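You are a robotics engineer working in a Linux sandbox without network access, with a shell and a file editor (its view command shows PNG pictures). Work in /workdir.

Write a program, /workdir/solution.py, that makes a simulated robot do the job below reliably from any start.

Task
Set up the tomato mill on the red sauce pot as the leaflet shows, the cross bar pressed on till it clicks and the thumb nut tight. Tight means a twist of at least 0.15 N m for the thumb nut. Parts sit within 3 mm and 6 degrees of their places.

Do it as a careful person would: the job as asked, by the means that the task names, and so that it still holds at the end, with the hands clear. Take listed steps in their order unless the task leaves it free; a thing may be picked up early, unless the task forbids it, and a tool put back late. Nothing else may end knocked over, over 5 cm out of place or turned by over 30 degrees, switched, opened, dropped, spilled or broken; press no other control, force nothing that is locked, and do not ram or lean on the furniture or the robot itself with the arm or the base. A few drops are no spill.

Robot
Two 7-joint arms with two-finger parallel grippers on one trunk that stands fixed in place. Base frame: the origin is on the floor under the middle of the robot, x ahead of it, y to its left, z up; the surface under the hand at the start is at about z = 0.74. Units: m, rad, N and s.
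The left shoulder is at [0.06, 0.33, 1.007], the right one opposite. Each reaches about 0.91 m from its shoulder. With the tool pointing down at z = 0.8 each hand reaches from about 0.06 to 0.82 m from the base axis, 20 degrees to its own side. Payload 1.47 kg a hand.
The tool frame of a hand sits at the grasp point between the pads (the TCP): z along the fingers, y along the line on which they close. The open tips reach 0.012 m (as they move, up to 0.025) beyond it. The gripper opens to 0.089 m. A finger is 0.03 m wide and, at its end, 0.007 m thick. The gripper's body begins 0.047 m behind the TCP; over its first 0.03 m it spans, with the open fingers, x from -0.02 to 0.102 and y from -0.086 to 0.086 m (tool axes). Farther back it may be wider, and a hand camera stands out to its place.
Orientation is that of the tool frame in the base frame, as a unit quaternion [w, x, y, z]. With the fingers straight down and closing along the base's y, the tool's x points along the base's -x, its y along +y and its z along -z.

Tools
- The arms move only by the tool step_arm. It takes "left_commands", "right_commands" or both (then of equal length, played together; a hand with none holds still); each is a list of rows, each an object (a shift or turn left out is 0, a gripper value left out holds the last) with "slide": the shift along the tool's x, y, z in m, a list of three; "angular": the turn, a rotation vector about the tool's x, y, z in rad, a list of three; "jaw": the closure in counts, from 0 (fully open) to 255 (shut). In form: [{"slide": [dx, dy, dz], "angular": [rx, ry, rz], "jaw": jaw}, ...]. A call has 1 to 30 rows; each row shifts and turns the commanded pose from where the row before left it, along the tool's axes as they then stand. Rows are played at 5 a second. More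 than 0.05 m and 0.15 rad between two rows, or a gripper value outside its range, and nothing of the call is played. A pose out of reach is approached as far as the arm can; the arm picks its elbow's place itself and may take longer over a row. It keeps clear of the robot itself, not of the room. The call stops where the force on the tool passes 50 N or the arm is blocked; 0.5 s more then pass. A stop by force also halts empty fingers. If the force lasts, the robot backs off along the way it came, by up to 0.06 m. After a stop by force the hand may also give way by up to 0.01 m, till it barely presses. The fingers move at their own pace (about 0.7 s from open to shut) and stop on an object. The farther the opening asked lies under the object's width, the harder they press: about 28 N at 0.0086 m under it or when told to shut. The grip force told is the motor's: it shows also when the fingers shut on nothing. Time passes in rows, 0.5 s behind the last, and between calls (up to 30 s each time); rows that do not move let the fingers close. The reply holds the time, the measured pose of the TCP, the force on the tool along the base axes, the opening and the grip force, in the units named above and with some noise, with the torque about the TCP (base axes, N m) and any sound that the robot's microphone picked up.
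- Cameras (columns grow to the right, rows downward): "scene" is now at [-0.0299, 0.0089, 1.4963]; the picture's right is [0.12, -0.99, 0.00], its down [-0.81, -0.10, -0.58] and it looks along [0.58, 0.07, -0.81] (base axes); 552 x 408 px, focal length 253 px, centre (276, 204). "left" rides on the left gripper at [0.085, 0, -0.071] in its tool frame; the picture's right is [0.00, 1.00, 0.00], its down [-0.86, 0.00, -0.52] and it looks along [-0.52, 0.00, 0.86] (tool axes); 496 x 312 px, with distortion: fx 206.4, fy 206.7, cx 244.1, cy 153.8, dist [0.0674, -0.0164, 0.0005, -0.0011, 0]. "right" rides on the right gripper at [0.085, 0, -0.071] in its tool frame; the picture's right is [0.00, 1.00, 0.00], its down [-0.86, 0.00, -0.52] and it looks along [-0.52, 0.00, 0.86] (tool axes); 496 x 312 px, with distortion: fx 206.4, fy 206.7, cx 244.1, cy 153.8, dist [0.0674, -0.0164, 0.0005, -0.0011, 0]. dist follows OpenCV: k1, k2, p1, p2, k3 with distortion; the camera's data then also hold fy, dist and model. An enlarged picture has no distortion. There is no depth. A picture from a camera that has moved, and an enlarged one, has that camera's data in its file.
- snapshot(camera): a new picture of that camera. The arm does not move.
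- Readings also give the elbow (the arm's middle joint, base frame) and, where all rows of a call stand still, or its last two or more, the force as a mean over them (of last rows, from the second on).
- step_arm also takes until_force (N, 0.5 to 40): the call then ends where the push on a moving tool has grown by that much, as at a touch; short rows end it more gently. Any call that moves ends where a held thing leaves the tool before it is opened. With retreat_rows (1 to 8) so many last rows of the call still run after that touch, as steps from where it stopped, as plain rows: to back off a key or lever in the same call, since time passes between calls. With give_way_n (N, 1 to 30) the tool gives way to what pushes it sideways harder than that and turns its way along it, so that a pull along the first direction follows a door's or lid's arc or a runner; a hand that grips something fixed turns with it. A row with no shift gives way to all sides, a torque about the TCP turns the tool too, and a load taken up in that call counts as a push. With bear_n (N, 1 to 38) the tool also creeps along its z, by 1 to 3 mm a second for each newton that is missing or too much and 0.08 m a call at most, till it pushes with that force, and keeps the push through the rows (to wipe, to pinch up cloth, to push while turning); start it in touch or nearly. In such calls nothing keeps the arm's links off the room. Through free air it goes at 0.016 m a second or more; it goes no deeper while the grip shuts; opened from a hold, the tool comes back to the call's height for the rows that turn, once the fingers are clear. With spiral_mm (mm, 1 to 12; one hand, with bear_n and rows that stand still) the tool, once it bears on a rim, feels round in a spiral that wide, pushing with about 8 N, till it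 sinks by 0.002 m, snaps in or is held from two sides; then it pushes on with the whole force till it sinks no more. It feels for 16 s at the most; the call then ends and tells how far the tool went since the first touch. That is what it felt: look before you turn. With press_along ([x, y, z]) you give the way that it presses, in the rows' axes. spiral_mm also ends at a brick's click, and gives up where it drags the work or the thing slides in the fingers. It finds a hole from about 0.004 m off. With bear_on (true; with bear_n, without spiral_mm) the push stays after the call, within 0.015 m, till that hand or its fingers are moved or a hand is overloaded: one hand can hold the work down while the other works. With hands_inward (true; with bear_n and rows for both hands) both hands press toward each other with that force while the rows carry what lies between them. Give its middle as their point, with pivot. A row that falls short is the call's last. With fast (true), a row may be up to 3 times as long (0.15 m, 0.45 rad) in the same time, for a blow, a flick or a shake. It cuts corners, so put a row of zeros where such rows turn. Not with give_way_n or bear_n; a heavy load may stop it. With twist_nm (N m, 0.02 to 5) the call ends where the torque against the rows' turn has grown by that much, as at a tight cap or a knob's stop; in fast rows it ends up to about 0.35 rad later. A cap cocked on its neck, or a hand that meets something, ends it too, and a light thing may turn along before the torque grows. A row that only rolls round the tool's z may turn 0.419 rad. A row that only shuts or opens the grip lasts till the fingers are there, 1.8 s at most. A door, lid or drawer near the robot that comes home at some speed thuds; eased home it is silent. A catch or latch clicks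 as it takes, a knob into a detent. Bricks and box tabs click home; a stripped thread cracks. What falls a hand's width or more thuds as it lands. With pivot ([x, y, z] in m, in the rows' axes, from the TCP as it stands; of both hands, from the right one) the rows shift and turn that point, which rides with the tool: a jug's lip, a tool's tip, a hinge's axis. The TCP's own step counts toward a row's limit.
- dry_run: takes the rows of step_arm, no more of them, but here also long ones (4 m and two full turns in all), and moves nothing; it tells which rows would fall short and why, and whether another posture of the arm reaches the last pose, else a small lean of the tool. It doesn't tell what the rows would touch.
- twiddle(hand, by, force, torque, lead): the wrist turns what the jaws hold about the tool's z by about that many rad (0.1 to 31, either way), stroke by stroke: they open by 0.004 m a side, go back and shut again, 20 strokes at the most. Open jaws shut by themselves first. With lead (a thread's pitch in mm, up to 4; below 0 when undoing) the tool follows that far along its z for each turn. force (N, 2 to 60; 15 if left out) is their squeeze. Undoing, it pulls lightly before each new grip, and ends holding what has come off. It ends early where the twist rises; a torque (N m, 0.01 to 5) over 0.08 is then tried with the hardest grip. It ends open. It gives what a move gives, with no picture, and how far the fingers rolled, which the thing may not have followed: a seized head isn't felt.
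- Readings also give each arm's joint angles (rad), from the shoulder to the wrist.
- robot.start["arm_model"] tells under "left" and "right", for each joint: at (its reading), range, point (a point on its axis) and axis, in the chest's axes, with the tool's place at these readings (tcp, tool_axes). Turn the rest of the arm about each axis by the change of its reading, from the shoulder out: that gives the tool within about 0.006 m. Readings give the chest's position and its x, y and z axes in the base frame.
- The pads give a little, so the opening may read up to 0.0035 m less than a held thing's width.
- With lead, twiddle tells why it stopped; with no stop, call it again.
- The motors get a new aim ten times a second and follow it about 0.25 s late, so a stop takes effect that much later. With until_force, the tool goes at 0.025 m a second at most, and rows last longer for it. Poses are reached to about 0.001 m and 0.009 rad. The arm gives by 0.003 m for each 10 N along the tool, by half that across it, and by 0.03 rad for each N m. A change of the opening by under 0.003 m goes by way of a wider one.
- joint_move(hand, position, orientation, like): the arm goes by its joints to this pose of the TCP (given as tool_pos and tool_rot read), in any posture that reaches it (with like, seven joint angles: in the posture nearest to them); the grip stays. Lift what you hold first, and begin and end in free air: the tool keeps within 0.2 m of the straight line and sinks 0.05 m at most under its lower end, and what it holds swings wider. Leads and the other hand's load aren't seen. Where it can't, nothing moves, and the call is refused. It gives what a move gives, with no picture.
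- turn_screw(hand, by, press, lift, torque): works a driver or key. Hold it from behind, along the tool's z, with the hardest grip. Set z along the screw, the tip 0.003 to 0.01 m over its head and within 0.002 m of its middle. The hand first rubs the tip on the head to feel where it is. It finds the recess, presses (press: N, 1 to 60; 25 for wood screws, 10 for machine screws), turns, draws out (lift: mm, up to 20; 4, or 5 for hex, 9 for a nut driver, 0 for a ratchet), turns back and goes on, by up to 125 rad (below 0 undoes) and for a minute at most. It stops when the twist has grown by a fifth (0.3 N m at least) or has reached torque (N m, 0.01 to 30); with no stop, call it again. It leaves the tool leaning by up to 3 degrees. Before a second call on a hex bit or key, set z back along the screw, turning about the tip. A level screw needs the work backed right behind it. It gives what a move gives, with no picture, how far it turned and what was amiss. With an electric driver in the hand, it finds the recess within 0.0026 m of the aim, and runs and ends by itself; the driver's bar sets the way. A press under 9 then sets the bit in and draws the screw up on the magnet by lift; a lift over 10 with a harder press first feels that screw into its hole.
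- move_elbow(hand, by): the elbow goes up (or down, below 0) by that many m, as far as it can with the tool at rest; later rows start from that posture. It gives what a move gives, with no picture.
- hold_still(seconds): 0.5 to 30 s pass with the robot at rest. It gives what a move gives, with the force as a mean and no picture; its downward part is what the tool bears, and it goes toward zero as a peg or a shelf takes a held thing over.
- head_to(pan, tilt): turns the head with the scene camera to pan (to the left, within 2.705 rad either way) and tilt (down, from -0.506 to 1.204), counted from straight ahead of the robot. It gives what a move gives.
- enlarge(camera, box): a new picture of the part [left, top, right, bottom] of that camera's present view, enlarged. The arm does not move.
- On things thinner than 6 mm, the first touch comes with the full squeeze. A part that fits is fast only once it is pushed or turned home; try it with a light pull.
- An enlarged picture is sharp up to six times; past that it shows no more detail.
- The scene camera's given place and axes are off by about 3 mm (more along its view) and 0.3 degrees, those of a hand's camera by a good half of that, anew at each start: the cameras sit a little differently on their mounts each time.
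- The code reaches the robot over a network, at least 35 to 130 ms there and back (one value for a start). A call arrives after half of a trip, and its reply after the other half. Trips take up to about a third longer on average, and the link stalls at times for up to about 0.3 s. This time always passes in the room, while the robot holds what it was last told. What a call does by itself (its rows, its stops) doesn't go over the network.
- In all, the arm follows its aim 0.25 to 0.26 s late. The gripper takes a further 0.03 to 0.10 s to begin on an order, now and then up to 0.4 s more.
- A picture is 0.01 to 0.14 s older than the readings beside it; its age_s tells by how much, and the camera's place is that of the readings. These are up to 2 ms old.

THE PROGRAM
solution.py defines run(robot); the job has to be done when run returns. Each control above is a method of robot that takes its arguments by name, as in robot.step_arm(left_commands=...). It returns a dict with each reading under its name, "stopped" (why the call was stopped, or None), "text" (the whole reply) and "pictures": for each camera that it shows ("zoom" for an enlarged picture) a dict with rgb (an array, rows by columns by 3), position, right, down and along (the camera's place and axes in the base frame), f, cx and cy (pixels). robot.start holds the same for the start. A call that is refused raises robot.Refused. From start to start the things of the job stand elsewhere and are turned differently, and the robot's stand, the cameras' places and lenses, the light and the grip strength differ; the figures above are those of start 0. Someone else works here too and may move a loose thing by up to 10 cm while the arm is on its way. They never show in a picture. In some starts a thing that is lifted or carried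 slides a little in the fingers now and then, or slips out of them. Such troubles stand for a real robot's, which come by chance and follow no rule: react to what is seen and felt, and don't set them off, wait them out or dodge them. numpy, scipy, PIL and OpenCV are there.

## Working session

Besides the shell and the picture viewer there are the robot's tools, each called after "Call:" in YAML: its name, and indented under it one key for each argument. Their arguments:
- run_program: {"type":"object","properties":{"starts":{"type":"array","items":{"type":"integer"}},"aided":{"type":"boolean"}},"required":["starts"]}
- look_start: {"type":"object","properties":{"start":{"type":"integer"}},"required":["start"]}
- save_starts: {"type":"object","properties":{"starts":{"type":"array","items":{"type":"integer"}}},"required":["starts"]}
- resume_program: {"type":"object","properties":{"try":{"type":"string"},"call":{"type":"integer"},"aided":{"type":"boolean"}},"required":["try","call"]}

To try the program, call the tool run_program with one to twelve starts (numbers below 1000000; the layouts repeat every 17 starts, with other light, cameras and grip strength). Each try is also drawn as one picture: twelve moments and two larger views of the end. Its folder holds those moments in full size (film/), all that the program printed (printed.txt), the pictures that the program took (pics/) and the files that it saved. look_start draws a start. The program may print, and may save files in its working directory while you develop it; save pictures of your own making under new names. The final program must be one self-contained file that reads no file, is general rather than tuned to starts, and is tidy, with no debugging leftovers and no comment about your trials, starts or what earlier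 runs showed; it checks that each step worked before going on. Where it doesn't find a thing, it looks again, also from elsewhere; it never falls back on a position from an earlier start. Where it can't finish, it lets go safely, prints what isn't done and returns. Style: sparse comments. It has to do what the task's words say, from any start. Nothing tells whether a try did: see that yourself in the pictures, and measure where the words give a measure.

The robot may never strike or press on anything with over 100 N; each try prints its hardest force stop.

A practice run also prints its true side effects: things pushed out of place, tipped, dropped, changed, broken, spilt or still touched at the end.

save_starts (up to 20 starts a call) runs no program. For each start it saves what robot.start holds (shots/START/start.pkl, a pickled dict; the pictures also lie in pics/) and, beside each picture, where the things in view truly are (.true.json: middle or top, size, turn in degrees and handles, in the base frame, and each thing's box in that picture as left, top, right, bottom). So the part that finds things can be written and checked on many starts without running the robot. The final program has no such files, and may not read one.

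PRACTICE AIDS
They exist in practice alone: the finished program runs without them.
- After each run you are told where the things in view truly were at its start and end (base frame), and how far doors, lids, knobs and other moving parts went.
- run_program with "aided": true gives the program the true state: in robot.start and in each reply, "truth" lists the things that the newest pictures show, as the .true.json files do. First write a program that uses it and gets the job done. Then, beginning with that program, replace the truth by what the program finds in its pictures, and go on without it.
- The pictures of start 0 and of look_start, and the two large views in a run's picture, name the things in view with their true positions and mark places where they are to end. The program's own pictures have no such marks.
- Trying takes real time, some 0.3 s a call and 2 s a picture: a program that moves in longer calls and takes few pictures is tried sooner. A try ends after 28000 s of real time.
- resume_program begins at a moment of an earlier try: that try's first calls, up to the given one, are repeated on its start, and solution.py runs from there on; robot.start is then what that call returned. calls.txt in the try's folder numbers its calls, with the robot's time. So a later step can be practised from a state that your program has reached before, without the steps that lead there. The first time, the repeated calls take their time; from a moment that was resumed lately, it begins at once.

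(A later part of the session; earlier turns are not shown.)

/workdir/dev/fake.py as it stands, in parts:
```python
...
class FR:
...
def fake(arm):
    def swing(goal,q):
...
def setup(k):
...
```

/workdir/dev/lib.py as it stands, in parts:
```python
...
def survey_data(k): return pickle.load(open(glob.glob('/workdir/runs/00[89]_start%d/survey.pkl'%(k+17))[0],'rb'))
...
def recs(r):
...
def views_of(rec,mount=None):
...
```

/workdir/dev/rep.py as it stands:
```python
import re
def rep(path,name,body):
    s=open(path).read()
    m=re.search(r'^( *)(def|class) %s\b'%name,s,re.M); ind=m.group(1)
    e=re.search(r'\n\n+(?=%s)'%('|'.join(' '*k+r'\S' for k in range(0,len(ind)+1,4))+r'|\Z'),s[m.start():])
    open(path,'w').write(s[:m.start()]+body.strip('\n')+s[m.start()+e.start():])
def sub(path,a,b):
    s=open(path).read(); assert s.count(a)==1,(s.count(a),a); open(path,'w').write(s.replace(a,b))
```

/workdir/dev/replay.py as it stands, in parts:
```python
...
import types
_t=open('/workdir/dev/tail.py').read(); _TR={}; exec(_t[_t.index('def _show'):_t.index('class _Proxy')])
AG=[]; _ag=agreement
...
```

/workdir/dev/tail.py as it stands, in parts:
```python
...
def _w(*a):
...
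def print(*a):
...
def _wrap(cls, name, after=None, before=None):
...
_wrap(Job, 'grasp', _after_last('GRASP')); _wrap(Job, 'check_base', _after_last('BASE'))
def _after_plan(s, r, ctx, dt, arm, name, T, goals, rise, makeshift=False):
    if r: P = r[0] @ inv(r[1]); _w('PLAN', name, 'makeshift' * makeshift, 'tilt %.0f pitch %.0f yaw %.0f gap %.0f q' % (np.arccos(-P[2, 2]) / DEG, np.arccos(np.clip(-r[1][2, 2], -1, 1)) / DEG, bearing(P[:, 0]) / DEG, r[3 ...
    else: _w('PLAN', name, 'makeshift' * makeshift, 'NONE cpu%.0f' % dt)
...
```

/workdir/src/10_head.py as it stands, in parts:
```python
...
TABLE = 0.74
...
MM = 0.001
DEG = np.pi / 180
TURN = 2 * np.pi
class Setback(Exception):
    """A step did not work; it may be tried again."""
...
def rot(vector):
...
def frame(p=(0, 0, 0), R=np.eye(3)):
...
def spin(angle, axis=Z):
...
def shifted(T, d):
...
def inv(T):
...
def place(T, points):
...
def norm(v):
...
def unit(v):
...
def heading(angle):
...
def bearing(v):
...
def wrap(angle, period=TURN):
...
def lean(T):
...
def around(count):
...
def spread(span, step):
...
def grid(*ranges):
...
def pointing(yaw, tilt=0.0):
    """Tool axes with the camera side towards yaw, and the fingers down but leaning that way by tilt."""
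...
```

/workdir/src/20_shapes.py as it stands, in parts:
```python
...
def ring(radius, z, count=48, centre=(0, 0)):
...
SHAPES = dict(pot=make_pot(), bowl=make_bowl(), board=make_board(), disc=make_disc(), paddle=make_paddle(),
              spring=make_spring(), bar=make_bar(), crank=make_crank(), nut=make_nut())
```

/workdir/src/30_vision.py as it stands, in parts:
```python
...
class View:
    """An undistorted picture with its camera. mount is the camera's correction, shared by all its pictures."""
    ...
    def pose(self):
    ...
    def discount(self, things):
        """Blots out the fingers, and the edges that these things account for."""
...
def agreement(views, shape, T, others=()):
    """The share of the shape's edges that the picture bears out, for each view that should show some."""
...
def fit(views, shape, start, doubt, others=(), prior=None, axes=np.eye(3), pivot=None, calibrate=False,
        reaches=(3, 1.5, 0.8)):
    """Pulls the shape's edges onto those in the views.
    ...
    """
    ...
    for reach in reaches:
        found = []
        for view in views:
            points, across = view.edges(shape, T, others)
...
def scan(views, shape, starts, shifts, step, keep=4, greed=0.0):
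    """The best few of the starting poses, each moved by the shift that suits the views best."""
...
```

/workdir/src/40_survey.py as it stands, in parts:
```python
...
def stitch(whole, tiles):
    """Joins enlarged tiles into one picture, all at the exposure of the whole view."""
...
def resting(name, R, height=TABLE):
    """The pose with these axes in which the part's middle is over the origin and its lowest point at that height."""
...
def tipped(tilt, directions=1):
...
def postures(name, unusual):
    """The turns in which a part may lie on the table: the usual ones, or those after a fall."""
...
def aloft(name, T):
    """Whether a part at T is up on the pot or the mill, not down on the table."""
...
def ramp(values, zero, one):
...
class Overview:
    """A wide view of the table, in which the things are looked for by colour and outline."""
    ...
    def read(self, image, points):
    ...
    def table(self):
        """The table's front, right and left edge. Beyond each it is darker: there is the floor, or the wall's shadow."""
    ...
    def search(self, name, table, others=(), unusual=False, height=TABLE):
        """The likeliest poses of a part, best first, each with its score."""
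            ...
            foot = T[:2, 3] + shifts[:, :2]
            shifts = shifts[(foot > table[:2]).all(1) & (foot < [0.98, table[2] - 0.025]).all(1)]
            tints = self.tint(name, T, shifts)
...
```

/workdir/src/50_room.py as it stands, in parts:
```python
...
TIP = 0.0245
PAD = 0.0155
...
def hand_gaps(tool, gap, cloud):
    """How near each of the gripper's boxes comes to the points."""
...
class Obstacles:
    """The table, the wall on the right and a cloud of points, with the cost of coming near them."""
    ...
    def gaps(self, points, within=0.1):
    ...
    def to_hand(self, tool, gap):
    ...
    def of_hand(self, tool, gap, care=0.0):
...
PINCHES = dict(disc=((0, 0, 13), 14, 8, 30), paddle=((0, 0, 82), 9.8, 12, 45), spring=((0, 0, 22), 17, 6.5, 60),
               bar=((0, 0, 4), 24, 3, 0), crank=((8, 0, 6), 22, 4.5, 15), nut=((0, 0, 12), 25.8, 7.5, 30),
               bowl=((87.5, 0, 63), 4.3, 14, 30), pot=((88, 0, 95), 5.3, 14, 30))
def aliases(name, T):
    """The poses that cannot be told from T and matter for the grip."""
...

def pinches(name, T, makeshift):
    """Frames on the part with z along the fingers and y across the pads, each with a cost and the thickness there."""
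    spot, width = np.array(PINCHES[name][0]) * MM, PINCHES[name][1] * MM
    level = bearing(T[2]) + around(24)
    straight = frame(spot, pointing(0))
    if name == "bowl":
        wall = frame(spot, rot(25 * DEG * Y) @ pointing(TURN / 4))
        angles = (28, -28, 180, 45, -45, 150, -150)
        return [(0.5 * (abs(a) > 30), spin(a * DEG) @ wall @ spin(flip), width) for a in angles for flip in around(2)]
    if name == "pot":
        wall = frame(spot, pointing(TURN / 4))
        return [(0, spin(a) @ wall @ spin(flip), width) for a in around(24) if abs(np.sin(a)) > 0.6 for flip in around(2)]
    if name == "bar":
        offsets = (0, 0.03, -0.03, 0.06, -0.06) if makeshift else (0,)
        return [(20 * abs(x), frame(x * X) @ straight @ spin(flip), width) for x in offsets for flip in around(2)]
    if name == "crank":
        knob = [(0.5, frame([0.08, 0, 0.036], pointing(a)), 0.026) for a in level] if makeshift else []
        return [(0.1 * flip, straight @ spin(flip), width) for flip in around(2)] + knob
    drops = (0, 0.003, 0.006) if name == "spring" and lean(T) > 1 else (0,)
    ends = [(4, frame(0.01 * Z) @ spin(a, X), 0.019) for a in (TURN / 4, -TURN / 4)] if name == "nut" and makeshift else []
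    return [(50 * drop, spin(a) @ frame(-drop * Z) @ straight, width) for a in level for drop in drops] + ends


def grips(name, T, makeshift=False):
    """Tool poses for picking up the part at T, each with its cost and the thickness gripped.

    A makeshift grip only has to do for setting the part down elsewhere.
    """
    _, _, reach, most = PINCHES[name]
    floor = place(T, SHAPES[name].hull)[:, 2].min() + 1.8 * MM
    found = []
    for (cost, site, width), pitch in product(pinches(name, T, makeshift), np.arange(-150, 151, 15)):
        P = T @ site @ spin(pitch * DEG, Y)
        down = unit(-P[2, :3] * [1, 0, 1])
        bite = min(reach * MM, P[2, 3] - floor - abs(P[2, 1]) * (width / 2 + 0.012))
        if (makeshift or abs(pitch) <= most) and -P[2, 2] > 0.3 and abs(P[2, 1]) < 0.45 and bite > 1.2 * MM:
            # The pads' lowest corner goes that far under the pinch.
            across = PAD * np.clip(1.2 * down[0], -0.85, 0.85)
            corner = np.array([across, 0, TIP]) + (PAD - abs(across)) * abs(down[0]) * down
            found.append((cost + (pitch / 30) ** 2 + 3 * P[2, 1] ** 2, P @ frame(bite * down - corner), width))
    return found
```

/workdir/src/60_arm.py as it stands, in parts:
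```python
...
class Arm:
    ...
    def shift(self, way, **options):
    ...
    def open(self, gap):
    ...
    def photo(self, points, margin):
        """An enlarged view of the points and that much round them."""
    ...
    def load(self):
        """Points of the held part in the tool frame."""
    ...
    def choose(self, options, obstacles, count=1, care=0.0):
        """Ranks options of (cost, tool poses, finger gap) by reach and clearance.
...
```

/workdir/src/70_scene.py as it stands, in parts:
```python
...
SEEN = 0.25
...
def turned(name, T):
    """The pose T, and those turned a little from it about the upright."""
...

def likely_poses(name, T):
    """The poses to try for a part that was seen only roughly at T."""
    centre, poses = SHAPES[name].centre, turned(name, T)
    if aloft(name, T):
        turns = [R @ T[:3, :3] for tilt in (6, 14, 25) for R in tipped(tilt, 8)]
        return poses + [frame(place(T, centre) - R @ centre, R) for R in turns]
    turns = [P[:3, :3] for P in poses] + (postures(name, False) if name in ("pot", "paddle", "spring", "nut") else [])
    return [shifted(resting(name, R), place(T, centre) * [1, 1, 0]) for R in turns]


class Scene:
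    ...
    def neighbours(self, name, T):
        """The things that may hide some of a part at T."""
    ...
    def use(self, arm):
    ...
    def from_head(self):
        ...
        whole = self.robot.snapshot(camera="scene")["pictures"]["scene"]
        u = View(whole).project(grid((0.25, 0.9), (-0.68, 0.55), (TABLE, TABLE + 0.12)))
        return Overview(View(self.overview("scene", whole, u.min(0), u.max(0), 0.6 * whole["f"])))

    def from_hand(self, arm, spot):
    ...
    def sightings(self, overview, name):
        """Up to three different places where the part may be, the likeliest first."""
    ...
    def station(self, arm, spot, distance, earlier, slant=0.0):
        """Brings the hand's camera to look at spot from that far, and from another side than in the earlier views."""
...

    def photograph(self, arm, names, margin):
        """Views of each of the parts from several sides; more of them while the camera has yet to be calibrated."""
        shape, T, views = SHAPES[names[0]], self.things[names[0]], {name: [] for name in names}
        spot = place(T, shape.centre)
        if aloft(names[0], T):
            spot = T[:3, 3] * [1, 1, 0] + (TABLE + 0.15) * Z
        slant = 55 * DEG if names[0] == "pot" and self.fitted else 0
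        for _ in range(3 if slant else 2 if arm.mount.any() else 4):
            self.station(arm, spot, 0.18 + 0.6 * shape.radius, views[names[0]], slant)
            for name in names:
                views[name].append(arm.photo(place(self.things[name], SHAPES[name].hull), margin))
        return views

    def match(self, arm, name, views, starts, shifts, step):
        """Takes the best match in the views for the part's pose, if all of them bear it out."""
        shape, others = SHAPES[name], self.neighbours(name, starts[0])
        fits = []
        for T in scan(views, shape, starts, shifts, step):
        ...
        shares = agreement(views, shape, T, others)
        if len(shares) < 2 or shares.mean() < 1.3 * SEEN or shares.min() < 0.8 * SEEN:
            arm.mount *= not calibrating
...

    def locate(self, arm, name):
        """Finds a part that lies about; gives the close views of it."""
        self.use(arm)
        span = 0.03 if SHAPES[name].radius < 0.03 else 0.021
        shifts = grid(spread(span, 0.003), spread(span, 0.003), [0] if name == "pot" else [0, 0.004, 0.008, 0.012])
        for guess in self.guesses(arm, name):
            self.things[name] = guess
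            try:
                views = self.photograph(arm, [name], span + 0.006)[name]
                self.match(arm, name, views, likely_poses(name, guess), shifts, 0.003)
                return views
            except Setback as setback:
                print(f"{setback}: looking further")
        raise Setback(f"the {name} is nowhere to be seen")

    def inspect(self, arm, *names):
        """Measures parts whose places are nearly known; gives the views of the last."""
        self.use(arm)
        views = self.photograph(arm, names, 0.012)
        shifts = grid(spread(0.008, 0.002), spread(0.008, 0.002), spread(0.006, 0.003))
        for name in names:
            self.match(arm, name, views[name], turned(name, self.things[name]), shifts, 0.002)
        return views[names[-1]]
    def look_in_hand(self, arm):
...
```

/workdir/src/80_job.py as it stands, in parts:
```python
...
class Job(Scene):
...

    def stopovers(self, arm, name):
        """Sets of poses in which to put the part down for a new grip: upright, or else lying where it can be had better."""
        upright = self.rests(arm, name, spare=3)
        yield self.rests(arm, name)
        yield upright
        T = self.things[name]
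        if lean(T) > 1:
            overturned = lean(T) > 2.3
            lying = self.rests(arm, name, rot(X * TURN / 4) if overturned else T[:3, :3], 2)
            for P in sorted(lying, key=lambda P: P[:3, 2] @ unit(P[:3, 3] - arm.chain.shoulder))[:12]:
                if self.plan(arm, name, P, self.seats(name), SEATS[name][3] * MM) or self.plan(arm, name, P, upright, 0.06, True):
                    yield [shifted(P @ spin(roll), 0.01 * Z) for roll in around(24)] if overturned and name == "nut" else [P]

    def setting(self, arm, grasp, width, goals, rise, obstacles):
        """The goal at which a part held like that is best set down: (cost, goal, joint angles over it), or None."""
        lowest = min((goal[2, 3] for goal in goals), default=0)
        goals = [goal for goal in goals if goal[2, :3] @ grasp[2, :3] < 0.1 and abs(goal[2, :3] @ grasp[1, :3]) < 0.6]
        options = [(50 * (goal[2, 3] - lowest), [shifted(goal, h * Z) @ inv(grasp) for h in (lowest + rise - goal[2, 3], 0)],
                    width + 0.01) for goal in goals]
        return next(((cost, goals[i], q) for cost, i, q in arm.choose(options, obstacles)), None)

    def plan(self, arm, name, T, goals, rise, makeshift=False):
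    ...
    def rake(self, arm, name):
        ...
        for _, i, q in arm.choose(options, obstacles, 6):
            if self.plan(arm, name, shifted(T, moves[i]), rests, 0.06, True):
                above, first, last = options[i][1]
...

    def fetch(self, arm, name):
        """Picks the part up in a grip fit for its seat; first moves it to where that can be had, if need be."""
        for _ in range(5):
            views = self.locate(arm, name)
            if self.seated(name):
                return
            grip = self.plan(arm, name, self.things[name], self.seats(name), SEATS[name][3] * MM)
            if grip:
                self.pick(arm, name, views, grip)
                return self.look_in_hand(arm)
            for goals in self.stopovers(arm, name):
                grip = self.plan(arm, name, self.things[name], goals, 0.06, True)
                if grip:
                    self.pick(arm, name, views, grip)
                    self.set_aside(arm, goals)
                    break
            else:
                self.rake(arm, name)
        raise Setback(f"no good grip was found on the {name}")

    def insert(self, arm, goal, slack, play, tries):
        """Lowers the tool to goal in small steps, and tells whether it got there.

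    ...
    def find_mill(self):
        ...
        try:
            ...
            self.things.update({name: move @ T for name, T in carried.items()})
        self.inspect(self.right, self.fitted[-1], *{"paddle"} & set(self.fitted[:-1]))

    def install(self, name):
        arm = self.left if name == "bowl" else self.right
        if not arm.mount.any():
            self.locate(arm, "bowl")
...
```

```bash
cd /workdir; export OMP_NUM_THREADS=1 OPENBLAS_NUM_THREADS=1; python3 - <<'E'
exec(open('dev/rep.py').read())
rep('src/30_vision.py','rummage','''
def rummage(views, shape, others, spots, step):
    """Poses, best first, of a part that has fallen any way round among the others, its middle near one of the spots."""
    for view in views:
        view.discount(others)
    random, middle = np.random.default_rng(), spots.mean(0)
    turns = Rotation.from_quat(random.normal(size=(int(np.clip(22000 * shape.radius, 250, 1400)), 4))).as_matrix()
    best = scan(views, shape, [frame(middle - R @ shape.centre, R) for R in turns], spots - middle, step, 30, 0.5)
    for step, keep in ((0.8 * step, 20), (0.5 * step, 12), (0.35 * step, 8)):
        starts = list(best)
        for T, trial in product(best, range(24)):
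            roll = rot(random.normal(0, 0.8) * X * (trial % 3 == 1) + random.normal(0, 1.2 * step / shape.radius, 3))
            starts.append(T @ spin(random.uniform(0, TURN) * (trial % 3 == 2)) @ frame(shape.centre - roll @ shape.centre, roll))
        best = scan(views, shape, starts, grid(*[spread(2 * step, step)] * 3), step, keep, 0.5)
    best = [fit(views, shape, T, [0.01, 0.01, 0.01, 0.2, 0.2, 0.2], others, reaches=(5, 3, 2, 1)) for T in best]
    return sorted(best, key=lambda T: -agreement(views, shape, T, others).mean())
''')
# table front
sub('src/70_scene.py','grid((0.25, 0.9), (-0.68, 0.55)','grid((0.15, 0.9), (-0.68, 0.55)')
sub('src/40_survey.py','shifts = shifts[(foot > table[:2]).all(1) & (foot < [0.98, table[2] - 0.025]).all(1)]','shifts = shifts[(foot > [table[0] + 0.025, table[1]]).all(1) & (foot < [0.98, table[2] - 0.025]).all(1)]')
rep('src/70_scene.py','likely_poses','''
def likely_poses(name, T):
    """The poses to try for a part that was seen only roughly at T."""
    if aloft(name, T):
        return turned(name, T)
    unsure = name in ("pot", "paddle", "spring", "nut") or lean(T) > 0.3
    turns = [P[:3, :3] for P in turned(name, T)] + (postures(name, False) if unsure else [])
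    return [shifted(resting(name, R), place(T, SHAPES[name].centre) * [1, 1, 0]) for R in turns]
''')
rep('src/70_scene.py','guesses','''
    def in_mill(self, arm, name):
        """The likeliest pose of a part, supposing that it has fallen into the mill or onto the pot."""
        shape, views, foot = SHAPES[name], [], self.things["pot"][:3, 3]
        step = np.clip(shape.radius / 4, 0.006, 0.009)
        spots = grid(spread(0.1, step), spread(0.1, step), np.arange(0.075, 0.19, step))
        spots = foot + spots[norm(spots[:, :2]) < np.minimum(0.02 + 0.54 * spots[:, 2], 0.1)]
        spots = spots[self.obstacles(name).gaps(spots) < shape.radius]
        for _ in range(3):
            self.station(arm, foot + 0.11 * Z, 0.26, views)
            views.append(arm.photo(foot + ring(0.075, 0.11), 0.6 * shape.radius))
        return rummage(views, shape, [(SHAPES[other], T) for other, T in self.things.items()], spots, step)[0]

    def guesses(self, arm, name):
        """Where to look for a part: where it last was, then wherever wide views from the head or the hand suggest."""
        if name in self.things:
            yield self.things[name]
        self.things.pop(name, None)
        yield from self.sightings(self.from_head(), name)
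        if name not in ("pot", *self.fitted) and arm.mount.any():
            self.things.pop(name, None)
            yield self.in_mill(arm, name)
        sides = (0.35, 0.1) if arm is self.left else (self.wall + 0.2, self.wall + 0.45)
        for y, x in product(sides, (0.7, 0.42)):
            self.things.pop(name, None)
            yield from self.sightings(self.from_hand(arm, np.array([x, y, TABLE])), name)
        self.things.pop(name, None)
''')
rep('src/70_scene.py','photograph','''
    def photograph(self, arm, names, margin):
        """Views of each of the parts from several sides; more of them while the camera has yet to be calibrated."""
        shape, T, views = SHAPES[names[0]], self.things[names[0]], {name: [] for name in names}
        spot, distance, count = place(T, shape.centre), 0.18 + 0.6 * shape.radius, 2 if arm.mount.any() else 4
        slant = 55 * DEG if names[0] == "pot" and self.fitted else 0
        if aloft(names[0], T):
            if names[0] == "bowl" or lean(T) < 0.2 and norm((T - self.things["bowl"])[:2, 3]) < 0.012:
                spot = T[:3, 3] * [1, 1, 0] + (TABLE + 0.15) * Z
            else:
                distance, count = distance + max(TABLE + 0.15 - spot[2], 0), 3
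        for _ in range(3 if slant else count):
            self.station(arm, spot, distance, views[names[0]], slant)
            for name in names:
                views[name].append(arm.photo(place(self.things[name], SHAPES[name].hull), margin))
        return views
''')
sub('src/70_scene.py','''        if len(shares) < 2 or shares.mean() < 1.3 * SEEN or shares.min() < 0.8 * SEEN:''','''        least = SEEN * (1.8 if name == "bar" else 1.3)
        if len(shares) < 2 or shares.mean() < least or np.sort(shares)[-2] < 0.6 * least:''')
rep('src/70_scene.py','locate','''
    def locate(self, arm, name):
        """Finds a part that lies about; gives the close views of it."""
        self.use(arm)
        shape = SHAPES[name]
        span = 0.03 if shape.radius < 0.03 else 0.021
        for guess in self.guesses(arm, name):
            self.things[name] = guess
            starts = likely_poses(name, guess)
            shifts = grid(spread(span, 0.003), spread(span, 0.003), [0] if name == "pot" else [0, 0.004, 0.008, 0.012])
            try:
                views = self.photograph(arm, [name], 0.02 if aloft(name, guess) else span + 0.006)[name]
                if aloft(name, guess) and name not in self.fitted:
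                    step = np.clip(shape.radius / 10, 0.003, 0.006)
                    spots = place(guess, shape.centre) + grid(*[spread(4 * step, step)] * 3)
                    starts, shifts = [guess] + rummage(views, shape, self.neighbours(name, guess), spots, step)[:3], 0 * shifts[:1]
                self.match(arm, name, views, starts, shifts, 0.003)
                return views
            except Setback as setback:
                print(f"{setback}: looking further")
        raise Setback(f"the {name} is nowhere to be seen")
''')
rep('src/50_room.py','pinches','''
def pinches(name, T, makeshift):
    """Frames on the part with z along the fingers and y across the pads, each with a cost and the thickness there."""
    spot, width = np.array(PINCHES[name][0]) * MM, PINCHES[name][1] * MM
    level = bearing(T[2]) + around(24)
    straight = frame(spot, pointing(0))
    if name == "bowl":
        wall = frame(spot, rot(25 * DEG * Y) @ pointing(TURN / 4))
        angles = (28, -28, 180, 45, -45, 150, -150)
        return [(0.5 * (abs(a) > 30), spin(a * DEG) @ wall @ spin(flip), width) for a in angles for flip in around(2)]
    if name == "pot":
        wall = frame(spot, pointing(TURN / 4))
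        return [(0, spin(a) @ wall @ spin(flip), width) for a in around(24) if abs(np.sin(a)) > 0.6 for flip in around(2)]
    if name in ("bar", "crank"):
        sites = [(0, straight, width)]
        if makeshift:
            offsets = (0.03, -0.03, 0.06, -0.06, 0.085, -0.085) if name == "bar" else (0.025, 0.042)
            sites += [(20 * abs(x), shifted(straight, x * X), width) for x in offsets]
            sites += [(cost + 2, site @ spin(a, X), 2 * spot[2]) for cost, site, _ in sites for a in (TURN / 4, -TURN / 4)]
        knob = [(0.5, frame([0.08, 0, 0.036], pointing(a)), 0.026) for a in level] if makeshift and name == "crank" else []
        return [(cost + 0.1 * flip * (name == "crank"), site @ spin(flip), thickness)
                for cost, site, thickness in sites for flip in around(2)] + knob
    drops = (0, 0.003, 0.006) if name == "spring" and lean(T) > 1 else (0,)
    sites = [(50 * drop, spin(a) @ frame(-drop * Z) @ straight, width) for a in level for drop in drops]
    if makeshift and name in ("nut", "spring"):
        middle = SHAPES[name].centre
        sites += [(4, frame(middle) @ spin(level[0]) @ spin(a, X), 2 * middle[2]) for a in (TURN / 4, -TURN / 4)]
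    return sites
''')
sub('src/50_room.py','''    found = []
    for (cost, site, width), pitch in''','''    askew, found = 0.75 if makeshift and aloft(name, T) else 0.45, []
    for (cost, site, width), pitch in''')
sub('src/50_room.py','abs(P[2, 1]) < 0.45 and','abs(P[2, 1]) < askew and')
rep('src/80_job.py','stopovers','''
    def stopovers(self, arm, name):
        """Sets of poses in which to put the part down for a new grip.

        Upright is best; next comes lying where it can be had better; last, tipped so that it topples when let go.
        """
        upright = self.rests(arm, name, spare=3)
        yield self.rests(arm, name)
        yield upright
        T = self.things[name]
        if lean(T) > 1 and name != "bar":
            overturned = lean(T) > 2.3
            lying = self.rests(arm, name, rot(X * TURN / 4) if overturned else T[:3, :3], 2)
            for P in sorted(lying, key=lambda P: P[:3, 2] @ unit(P[:3, 3] - arm.chain.shoulder))[:12]:
                if self.plan(arm, name, P, self.seats(name), SEATS[name][3] * MM) or self.plan(arm, name, P, upright, 0.06, True):
                    yield [shifted(P @ spin(roll), 0.01 * Z) for roll in around(24)] if overturned and name == "nut" else [P]
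        if lean(T) > 0.5 or aloft(name, T):
            R = rot(X * TURN / 4) if name == "bar" else T[:3, :3]
            for angle in (30, -30) + (150, -150) * (name == "bar") + (0,) * int(aloft(name, T)):
                yield self.rests(arm, name, rot(angle * DEG * unit(R[:, 0] * [1, 1, 0])) @ R, 3)
''')
rep('src/80_job.py','pick','''
    def way_out(self, arm, name):
        """The straight move that takes the held part out of the mill and past most of what is in its way."""
        obstacles, hull = self.obstacles(name), place(arm.pose, arm.load())
        rise = max(SEATS[name][3] * MM, TABLE + 0.155 - hull[:, 2].min())
        ways = [rise * R[2] / R[2, 2] for R in [np.eye(3)] + tipped(15, 8) + tipped(30, 12) + tipped(45, 12)]

        def cost(way):
            steps = np.linspace(0.1, 1, 16)[:, None] * way
            hand = max(obstacles.of_hand(shifted(arm.pose, step), arm.gap) for step in steps)
            return 30 * ramp(obstacles.gaps(hull + steps[:, None], 0.01), 0.004, 0.001).mean(1).max() + hand + norm(way) / rise

        return min(ways, key=cost)

    def pick(self, arm, name, views, grip):
        self.grasp(arm, name, views, *grip)
        if not aloft(name, self.things[name]):
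            arm.shift(0.03 * Z, step=0.006)
        elif not arm.shift(self.way_out(arm, name), step=0.005, until_force=9 if name == "bowl" else 5):
            self.release(arm, 0.08)
            raise Setback(f"the {name} is stuck")
        arm.taken = arm.aim, arm.read("joint angles")
''')
sub('src/80_job.py','''        self.inspect(self.right, self.fitted[-1], *{"paddle"} & set(self.fitted[:-1]))
''','''        try:
            self.inspect(self.right, self.fitted[-1], *{"paddle"} & set(self.fitted[:-1]))
        except Setback as setback:
            print(f"{setback}: something may have fallen on it")
''')
E
cat src/90_run.py | head -3; sed -n '/def settled/,/^def ramp/p' src/40_survey.py | head -5
cat > dev/t_fall.py <<'E'
exec(open('/workdir/dev/fake.py').read())
# plan grips for fallen parts: real cases
def job_at(run,i,k):
    j=setup(k); r=recs(run)[i]; j.things=dict(r['things']); j.fitted=list(r['fitted']); return j
for run,i,k,n,T in (('031_start37',50,3,'bar',None),('030_start41',35,7,'spring',None)):
    j=job_at(run,i,k); S=SHAPES[n]
    if n=='bar':
        r=recs(run)[48]; V=views_of(r); T=rummage(V,S,[(SHAPES[a],P) for a,P in j.things.items() if a!=n],np.array([.622,.01,.876])+grid(*[spread(.008,.008)]*3),.008)[0]
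    else:
        d=unit(np.array([.526,.054,0])-j.things['bowl'][:3,3]*[1,1,0]); R=rot(np.pi/2*d); T=frame(np.array([.526,.054,.836])-R@S.centre,R)
    j.things[n]=T; out=n; t=time.time()
    def grasp(arm,name,views,T,G,w,gap,q):
        global out; arm.swing(T@inv(G),q); arm.held,arm.grasp,arm.width=name,G,w; arm.readings['right_finger_gap']=w; out+=' | l%.0f tilt%.0f w%.0f'%(lean(T)/DEG,np.arccos(min(1,-arm.pose[2,2]))/DEG,w*1000)
        if aloft(name,T): out+=' way %s'%np.round(j.way_out(arm,name)*1000)
    j.grasp=grasp; j.look_in_hand=lambda a:None
    def pd(arm,d):
        global out; arm.shift(-d*Z); out+='>%.0f'%(np.arccos(min(1,-arm.pose[2,2]))/DEG); j.release(arm,.07)
    j.put_down=pd
    try: j.fetch(j.right,n); out+=' OK'
    except Setback as e: out+=' '+str(e)
    print(out,'%.0fs'%(time.time()-t),flush=True)
E
ls /tmp/things3.pkl; python3 dev/t_fall.py
```

```text
def run(robot):
    job = Job(robot)
    steps = [("look over the table", job.survey)] + [(f"fit the {name}", job.install, name) for name in ORDER]
def settled(name, T):
    """For a part seen at T: the pose to expect, and how freely a fit may shift and turn it from there."""
    hull = SHAPES[name].hull
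    heights = place(T, hull)[:, 2]
    if aloft(name, T):
/tmp/things3.pkl
bar | l53 tilt53 w24 way [ 0.  0. 74.]>0 | l0 tilt0 w24 OK 11s
spring the spring lies where the hand cannot get at it 93s
```

```bash
cd /workdir; export OMP_NUM_THREADS=1 OPENBLAS_NUM_THREADS=1; cat > /tmp/t.py <<'E'
exec(open('/workdir/dev/fake.py').read())
j=setup(7); r=recs('030_start41')[35]; j.things=dict(r['things']); j.fitted=list(r['fitted']); n='spring'; S=SHAPES[n]
d=unit(np.array([.526,.054,0])-j.things['bowl'][:3,3]*[1,1,0]); R=rot(np.pi/2*d); T=frame(np.array([.526,.054,.836])-R@S.centre,R); j.things[n]=T
ob=j.obstacles(n); print('part gap',ob.gaps(place(T,S.hull)).min())
rows=[]
for c,P,w in grips(n,T,True):
    g=np.min([ob.to_hand(Q,w+0.007) for Q in (P,P@frame(-0.07*Z),shifted(P,.03*Z))],0)
    rows.append(((g-ob.LEAST).min(),w,np.arccos(-P[2,2])/DEG,-P[:3,2]@d,P[:3,0]@d,g*1000))
for w in (0.017,0.033):
  for r in sorted([r for r in rows if abs(r[1]-w)<.002],key=lambda r:-r[0])[:5]: print('%.4f w%.3f tilt%.0f out%.2f cam%.2f'%r[:5],np.round(r[5]))
E
python3 /tmp/t.py
```

```text
part gap 0.0006169894947202679
-0.0030 w0.017 tilt21 out0.25 cam-0.07 [ 0.  0.  0.  2. 10. 16. 38. 47.]
-0.0030 w0.017 tilt21 out0.25 cam-0.07 [ 0.  0.  0.  1.  9. 15. 37. 47.]
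-0.0030 w0.017 tilt21 out0.25 cam0.07 [ 0.  0.  0.  2. 10. 44. 56. 40.]
-0.0030 w0.017 tilt21 out0.25 cam0.07 [ 0.  0.  0.  1.  9. 44. 56. 39.]
-0.0033 w0.017 tilt21 out0.25 cam-0.07 [ 0.  0.  0.  1.  9. 14. 37. 47.]
-0.0013 w0.033 tiltnan out0.00 cam-1.00 [ 0.  1.  4.  4. 10. 13.  3. 49.]
-0.0030 w0.033 tilt15 out0.26 cam0.97 [ 1.  3.  0.  2.  9.  5. 28. 22.]
-0.0033 w0.033 tiltnan out-0.00 cam1.00 [ 0.  1.  4.  4. 10. 26. 51.  1.]
-0.0040 w0.033 tilt60 out0.87 cam0.50 [ 0.  0.  0.  0.  0.  5.  2. 12.]
-0.0040 w0.033 tilt45 out0.71 cam0.71 [ 0.  0.  0.  0.  0.  0.  0. 31.]/tmp/t.py:8: RuntimeWarning: invalid value encountered in arccos
  rows.append(((g-ob.LEAST).min(),w,np.arccos(-P[2,2])/DEG,-P[:3,2]@d,P[:3,0]@d,g*1000))
```

```bash
cd /workdir; export OMP_NUM_THREADS=1 OPENBLAS_NUM_THREADS=1; python3 - <<'E'
exec(open('dev/rep.py').read())
rep('src/50_room.py','grips','''
def grips(name, T, makeshift=False):
    """Tool poses for picking up the part at T, each with its cost and the thickness gripped.

    A makeshift grip only has to do for setting the part down elsewhere. In the mill, where room is short, more are tried.
    """
    _, _, reach, most = PINCHES[name]
    floor = place(T, SHAPES[name].hull)[:, 2].min() + 1.8 * MM
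    askew, step, sides = (0.75, 7.5, (0, -0.006, 0.006, -0.011, 0.011)) if makeshift and aloft(name, T) else (0.45, 15, (0,))
    found = []
    for (cost, site, width), pitch in product(pinches(name, T, makeshift), spread(150, step)):
        P = T @ site @ spin(pitch * DEG, Y)
        down = unit(-P[2, :3] * [1, 0, 1])
        bite = min(reach * MM, P[2, 3] - floor - abs(P[2, 1]) * (width / 2 + 0.012))
        if (makeshift or abs(pitch) <= most) and -P[2, 2] > 0.3 and abs(P[2, 1]) < askew and bite > 1.2 * MM:
            # The pads' lowest corner goes that far under the pinch.
            for side in sides:
                across = PAD * np.clip(1.2 * down[0], -0.85, 0.85) + side
                corner = np.array([across, 0, TIP]) + (PAD - abs(across)) * abs(down[0]) * down
                if abs(across) < 0.86 * PAD:
                    awkward = (pitch / 30) ** 2 + 3 * P[2, 1] ** 2 + 100 * abs(side)
                    found.append((cost + min(awkward, 4 + 0.2 * awkward), P @ frame(bite * down - corner), width))
    return found
''')
rep('src/80_job.py','plan','''
    def holds(self, arm, name, T, makeshift=False):
        """The best ways to pick the part up at T: each a cost, and what grasp() needs to know."""
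        obstacles, hull, options, details = self.obstacles(name), SHAPES[name].hull, [], []
        obstacles.tight = aloft(name, T)
        for alias in aliases(name, T):
            for cost, P, width in grips(name, alias, makeshift):
                for extra, gap in ((0.7, width + 0.007), (0, width + 0.014)):
                    if obstacles.of_hand(P, gap) > 50:
                        break
                    if hand_gaps(P, gap, place(alias, hull)).min() > 0.5 * MM:
                        options.append((cost + extra, [P @ frame(-0.07 * Z), P, shifted(P, 0.03 * Z)], gap))
                        details.append((alias, inv(P) @ alias, width, gap))
        return [(cost, (*details[i], q)) for cost, i, q in arm.choose(options, obstacles, 40)]

    def plan(self, arm, name, holds, goals, rise):
        """The best of the holds that also serves to set the part down at one of the goals, or None."""
        obstacles, best, least = self.obstacles(name), None, np.inf
        for cost, hold in holds:
            setting = cost < least - 0.5 and self.setting(arm, *hold[1:3], goals, rise, obstacles)
            if setting and cost + setting[0] < least:
                best, least = hold, cost + setting[0]
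        return best

    def fitting_hold(self, arm, name, T):
        return self.plan(arm, name, self.holds(arm, name, T), self.seats(name), SEATS[name][3] * MM)
''')
sub('src/80_job.py','''        obstacles.tight = aloft(name, T)
''','')
sub('src/80_job.py','''                if self.plan(arm, name, P, self.seats(name), SEATS[name][3] * MM) or self.plan(arm, name, P, upright, 0.06, True):''','''                if self.fitting_hold(arm, name, P) or self.plan(arm, name, self.holds(arm, name, P, True), upright, 0.06):''')
sub('src/80_job.py','''            if self.plan(arm, name, shifted(T, moves[i]), rests, 0.06, True):''','''            if self.plan(arm, name, self.holds(arm, name, shifted(T, moves[i]), True), rests, 0.06):''')
rep('src/80_job.py','fetch','''
    def fetch(self, arm, name):
        """Picks the part up in a grip fit for its seat; first moves it to where that can be had, if need be."""
        for _ in range(5):
            views = self.locate(arm, name)
            if self.seated(name):
                return
            hold = self.fitting_hold(arm, name, self.things[name])
            if hold:
                self.pick(arm, name, views, hold)
                return self.look_in_hand(arm)
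            holds = self.holds(arm, name, self.things[name], True)
            for goals in self.stopovers(arm, name) if holds else []:
                hold = self.plan(arm, name, holds, goals, 0.06)
                if hold:
                    self.pick(arm, name, views, hold)
                    self.set_aside(arm, goals)
                    break
            else:
                self.rake(arm, name)
        raise Setback(f"no good grip was found on the {name}")
''')
sub('src/80_job.py','''    def pick(self, arm, name, views, grip):
        self.grasp(arm, name, views, *grip)''','''    def pick(self, arm, name, views, hold):
        self.grasp(arm, name, views, *hold)''')
sub('dev/tail.py','''def _after_plan(s, r, ctx, dt, arm, name, T, goals, rise, makeshift=False):
''','''_wrap(Job, 'holds', lambda s, r, c, dt, arm, name, T, m=False: (not r or dt > 5) and _w('HOLDS', name, m, len(r), 'cpu%.0f' % dt))
def _after_plan(s, r, ctx, dt, arm, name, holds, goals, rise):
    makeshift = rise == 0.06
    if not holds: return
''')
E
cat > dev/t_fall.py <<'E'
# usage: t_fall.py seed cases layouts : plans for parts fallen into the mill
exec(open('/workdir/dev/fake.py').read())
rng=np.random.default_rng(int(sys.argv[1]))
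CASES=dict(sprT=('spring',rot(np.pi/2*X),0.052),sprR=('spring',rot(np.pi/2*Y),0.036),nutW=('nut',np.eye(3),0.047),nutM=('nut',np.eye(3),0.033),nutS=('nut',rot(np.pi/2*X),0.045),nutU=('nut',rot(np.pi*X),0.04),crank=('crank',None,0.04),paddle=('paddle',None,0.02),disc=('disc',None,0.02),bar=('bar',None,0.045))
for k in map(int,sys.argv[3:]):
  for c in sys.argv[2].split(','):
    n,R0,rad=CASES[c]; j=setup(k); j.bring_pot(); S=SHAPES[n]
    for m in ORDER[:ORDER.index(n)]:
        st=j.seats(m); j.things[m]=st[rng.integers(len(st)//(2 if m=='spring' else 1))]; j.fitted.append(m)
    ob=j.obstacles(n); foot=j.things['bowl'][:3,3]; best=None
    low=Obstacles(j.wall,np.vstack([place(j.things[m],SHAPES[m].hull) for m in j.fitted]))
    def depth(T):
        h=place(T,S.hull[::3])-foot; r=norm(h[:,:2]); out=(r>0.0606+np.clip(h[:,2]-.013,0,1)*.537)&(h[:,2]<.077)&(r<.1)
        return low.gaps(h+foot).min()<0.0016 or out.any() or (h[:,2][r<.1]<0.006).any()
    az=rng.uniform(0,TURN)
    for it in range(1 if R0 is not None else 150):
        R=rot(az*Z)@R0 if R0 is not None else Rotation.random(random_state=rng).as_matrix() if n in('crank','bar') else rot(rng.uniform(.35,.7)*heading(rng.uniform(0,TURN)))@rot(rng.uniform(0,TURN)*Z)
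        p=foot+rad*heading(az)*(1 if R0 is not None else rng.uniform(.5,1.3))
        for z in np.arange(0.012,0.13,0.001 if R0 is not None else 0.003):
            T=frame(p+z*Z-R@S.centre,R)
            if not depth(T):
                if best is None or z<best[0]: best=z,T
                break
    T=j.things[n]=best[1]; out='L%d %s az%.0f z%.0f'%(k,c,wrap(az-bearing(j.things['bowl'][:,0]))/DEG,best[0]*1000); t=time.time()
    def grasp(arm,name,views,T,G,w,gap,q):
        global out; arm.swing(T@inv(G),q); arm.held,arm.grasp,arm.width=name,G,w; arm.readings['right_finger_gap']=w; out+=' | l%.0f tilt%.0f w%.0f'%(lean(T)/DEG,np.arccos(min(1,-arm.pose[2,2]))/DEG,w*1000)
        if aloft(name,T): out+=' way %s'%np.round(j.way_out(arm,name)*1000)
    j.grasp=grasp; j.look_in_hand=lambda a:None
    def pd(arm,d):
        global out; arm.shift(-d*Z); out+='>%.0f'%(np.arccos(min(1,-arm.pose[2,2]))/DEG); j.release(arm,.07); out+='(l%.0f)'%(lean(j.things[n])/DEG)
    j.put_down=pd
    try: j.fetch(j.right,n); out+=' OK'
    except Setback as e: out+=' '+str(e)[-25:]
    print(out,'%.0fs'%(time.time()-t),flush=True)
E
(timeout 560 python3 dev/t_fall.py 1 sprT,sprR,nutW,nutM,nutS 7 0 > /tmp/o1 2>&1 &  timeout 560 python3 dev/t_fall.py 2 crank,bar,paddle,disc 7 0 3 > /tmp/o2 2>&1; wait); cat /tmp/o1 /tmp/o2
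```

```text
L7 sprT az166 z33 | l90 tilt7 w33 way [  0.   0. 100.]>7(l90) | l90 tilt60 w17 OK 12s
L7 sprR az166 z29 the hand cannot get at it 7s
L7 nutW az-29 z34 the hand cannot get at it 6s
L7 nutM az95 z19 the hand cannot get at it 7s
L7 nutS az-67 z35 the hand cannot get at it 2s
L0 sprT az-126 z19 the hand cannot get at it 5s
L0 sprR az-101 z19 the hand cannot get at it 6s
L0 nutW az-73 z19 the hand cannot get at it 7s
L0 nutM az87 z32 the hand cannot get at it 8s
L0 nutS az-116 z36 the hand cannot get at it 3s
L7 crank az117 z36 the hand cannot get at it 4s
L7 bar az164 z81 | l69 tilt33 w8 way [ 0.  0. 68.]>30(l120) the hand cannot get at it 29s
L7 paddle az-122 z72 | l32 tilt2 w10 way [ 0.  0. 95.] OK 3s
L7 disc az-7 z39 | l23 tilt23 w14 way [  0.   0. 105.] OK 3s
L0 crank az136 z45 the hand cannot get at it 7s
L0 bar az66 z75 | l47 tilt43 w24 way [ 0.  0. 76.]>7(l0) | l0 tilt0 w24 OK 32s
L0 paddle az32 z72 | l32 tilt32 w10 way [ 0.  0. 95.] OK 4s
L0 disc az-130 z39 | l22 tilt22 w14 way [  0.   0. 105.] OK 4s
L3 crank az-76 z39 | l171 tilt39 w22 way [-13.  13.  70.]>49(l148) the hand cannot get at it 49s
L3 bar az77 z84 | l53 tilt43 w8 way [ 0.  0. 68.]>30(l120) the hand cannot get at it 20s
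L3 paddle az15 z72 | l35 tilt35 w10 way [ 0.  0. 95.] OK 2s
L3 disc az-102 z39 | l23 tilt23 w14 way [  0.   0. 105.] OK 2s
```

```bash
cd /workdir; export OMP_NUM_THREADS=1 OPENBLAS_NUM_THREADS=1; python3 - <<'E'
exec(open('/workdir/dev/lib.py').read())
import resource
rss=lambda:resource.getrusage(0).ru_maxrss//1000
print('base',rss())
s=survey_data(3); print('data',rss()); v=View(stitch(s['full'],s['tiles'])); print(v.size,rss()); o=Overview(v); print(rss()); tb=o.table()
t=time.time()
for n in o.SPOTS: o.search(n,tb); print(n,rss(),'%.0f'%(time.time()-t),end='; ')
print()
print([np.round(pickle.load(open('/workdir/shots/%d/start.pkl'%k,'rb'))['right_tool_pos'],2).tolist() for k in range(17)])
E
free -m; cat /sys/fs/cgroup/memory.max 2>/dev/null; swapon -s
```

```text
base 93
data 99
[1666  585] 181
209
pot 259 1; bowl 259 7; board 259 9; disc 290 10; paddle 290 18; bar 290 22; crank 290 25; nut 290 26; spring 290 29; 
[[0.44, -0.37, 1.11], [0.42, -0.33, 1.06], [0.34, -0.19, 1.11], [0.38, -0.26, 1.06], [0.44, -0.35, 1.05], [0.37, -0.27, 1.11], [0.48, -0.37, 1.07], [0.41, -0.3, 1.09], [0.43, -0.28, 1.01], [0.37, -0.52, 1.12], [0.46, -0.45, 1.05], [0.48, -0.4, 1.05], [0.35, -0.18, 1.12], [0.38, -0.36, 1.08], [0.34, -0.2, 1.02], [0.48, -0.36, 1.03], [0.41, -0.41, 1.11]]
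               total        used        free      shared  buff/cache   available
Mem:            3987         334        3550          13         327        3652
Swap:              0           0           0bash: swapon: command not found
```

```bash
cd /workdir; export OMP_NUM_THREADS=1 OPENBLAS_NUM_THREADS=1; sed -i 's/^    j.grasp=grasp$/    j.grasp=grasp; j.put_down=lambda arm,d:(arm.shift(-d*Z),j.release(arm,.07))/' dev/fake.py; (python3 dev/t_plan.py 1 2 3 5 6 7 > /tmp/o1 2>/dev/null & python3 dev/t_plan.py 8 9 11 14 15 > /tmp/o2 2>/dev/null; wait); cat /tmp/o1 /tmp/o2 | sed 's/.*spr/spr/' | cut -c1-200; dev/drops.sh "{0:'spring-mill crank-table',1:'bar-mill nut-table',4:'paddle-mill spring-table',5:'disc-mill paddle-table',6:'crank-mill disc-table',8:'nut-mill bar-table',9:'bowl-mill crank-table',12:'bar-mill paddle-table',16:'spring-mill nut-table',3:'paddle-mill crank-table'}"
```

```text
spr t15/15 c0.6 (6s) | bar relay(t0->[ 0.46 -0.14]) t0/0 c0.1 | cra t0/0 c0.1 | nut t30/30 c0.1 | post 120 q7 0.0
spr t15/15 c0.6 | bar relay(t15->[ 0.38 -0.11]) t0/0 c0.1 | cra t0/0 c0.1 | nut t0/0 c0.1 | post 120 q7 -0.0
spr t15/15 c0.6 | bar relay(t45->[ 0.47 -0.28]) t0/0 c0.2 | cra t15/15 c0.1 | nut t15/15 c0.1 | post 120 q7 0.0
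spr t30/30 c0.3 | bar relay(t0->[ 0.32 -0.02]) t0/0 c0.1 | cra t0/0 c0.1 | nut t0/0 c0.1 | post 120 q7 -0.0
spr t15/15 c0.6 | bar rake relay(t15->[ 0.47 -0.27]) t0/0 c0.1 (5s) | cra t0/0 c0.1 | nut t0/0 c0.1 | post 120 q7 -0.0
spr t30/30 c0.3 | bar t0/0 c0.1 | cra relay(t15->[ 0.59 -0.29]) tnan/0 c0.0 | nut t30/30 c0.0 | post 120 q7 0.0
spr t45/45 c1.0 | bar t0/0 c0.1 | cra relay(t15->[ 0.41 -0.32]) t15/15 c0.1 | nut t0/0 c0.1 | post 120 q7 -0.0
spr t15/15 c0.6 (5s) | bar relay(t15->[ 0.45 -0.44]) t0/0 c0.1 (4s) | cra t0/0 c0.1 | nut t30/30 c0.1 | post 120 q7 -0.0
spr t60/30 c0.1 | bar relay(t30->[ 0.59 -0.19]) t0/0 c0.1 | cra t0/0 c0.1 | nut t0/0 c0.1 | post 120 q7 0.0
spr t15/15 c0.6 | bar relay(t30->[ 0.41 -0.2 ]) t0/0 c0.1 | cra t0/0 c0.1 | nut t15/15 c0.0 | post 120 q7 0.0
spr t15/15 c0.6 (4s) | bar t0/0 c0.1 | cra relay(t0->[ 0.41 -0.15]) t0/0 c0.1 | nut t30/30 c0.1 | post 120 q7 -0.0
1984 solution.py
```

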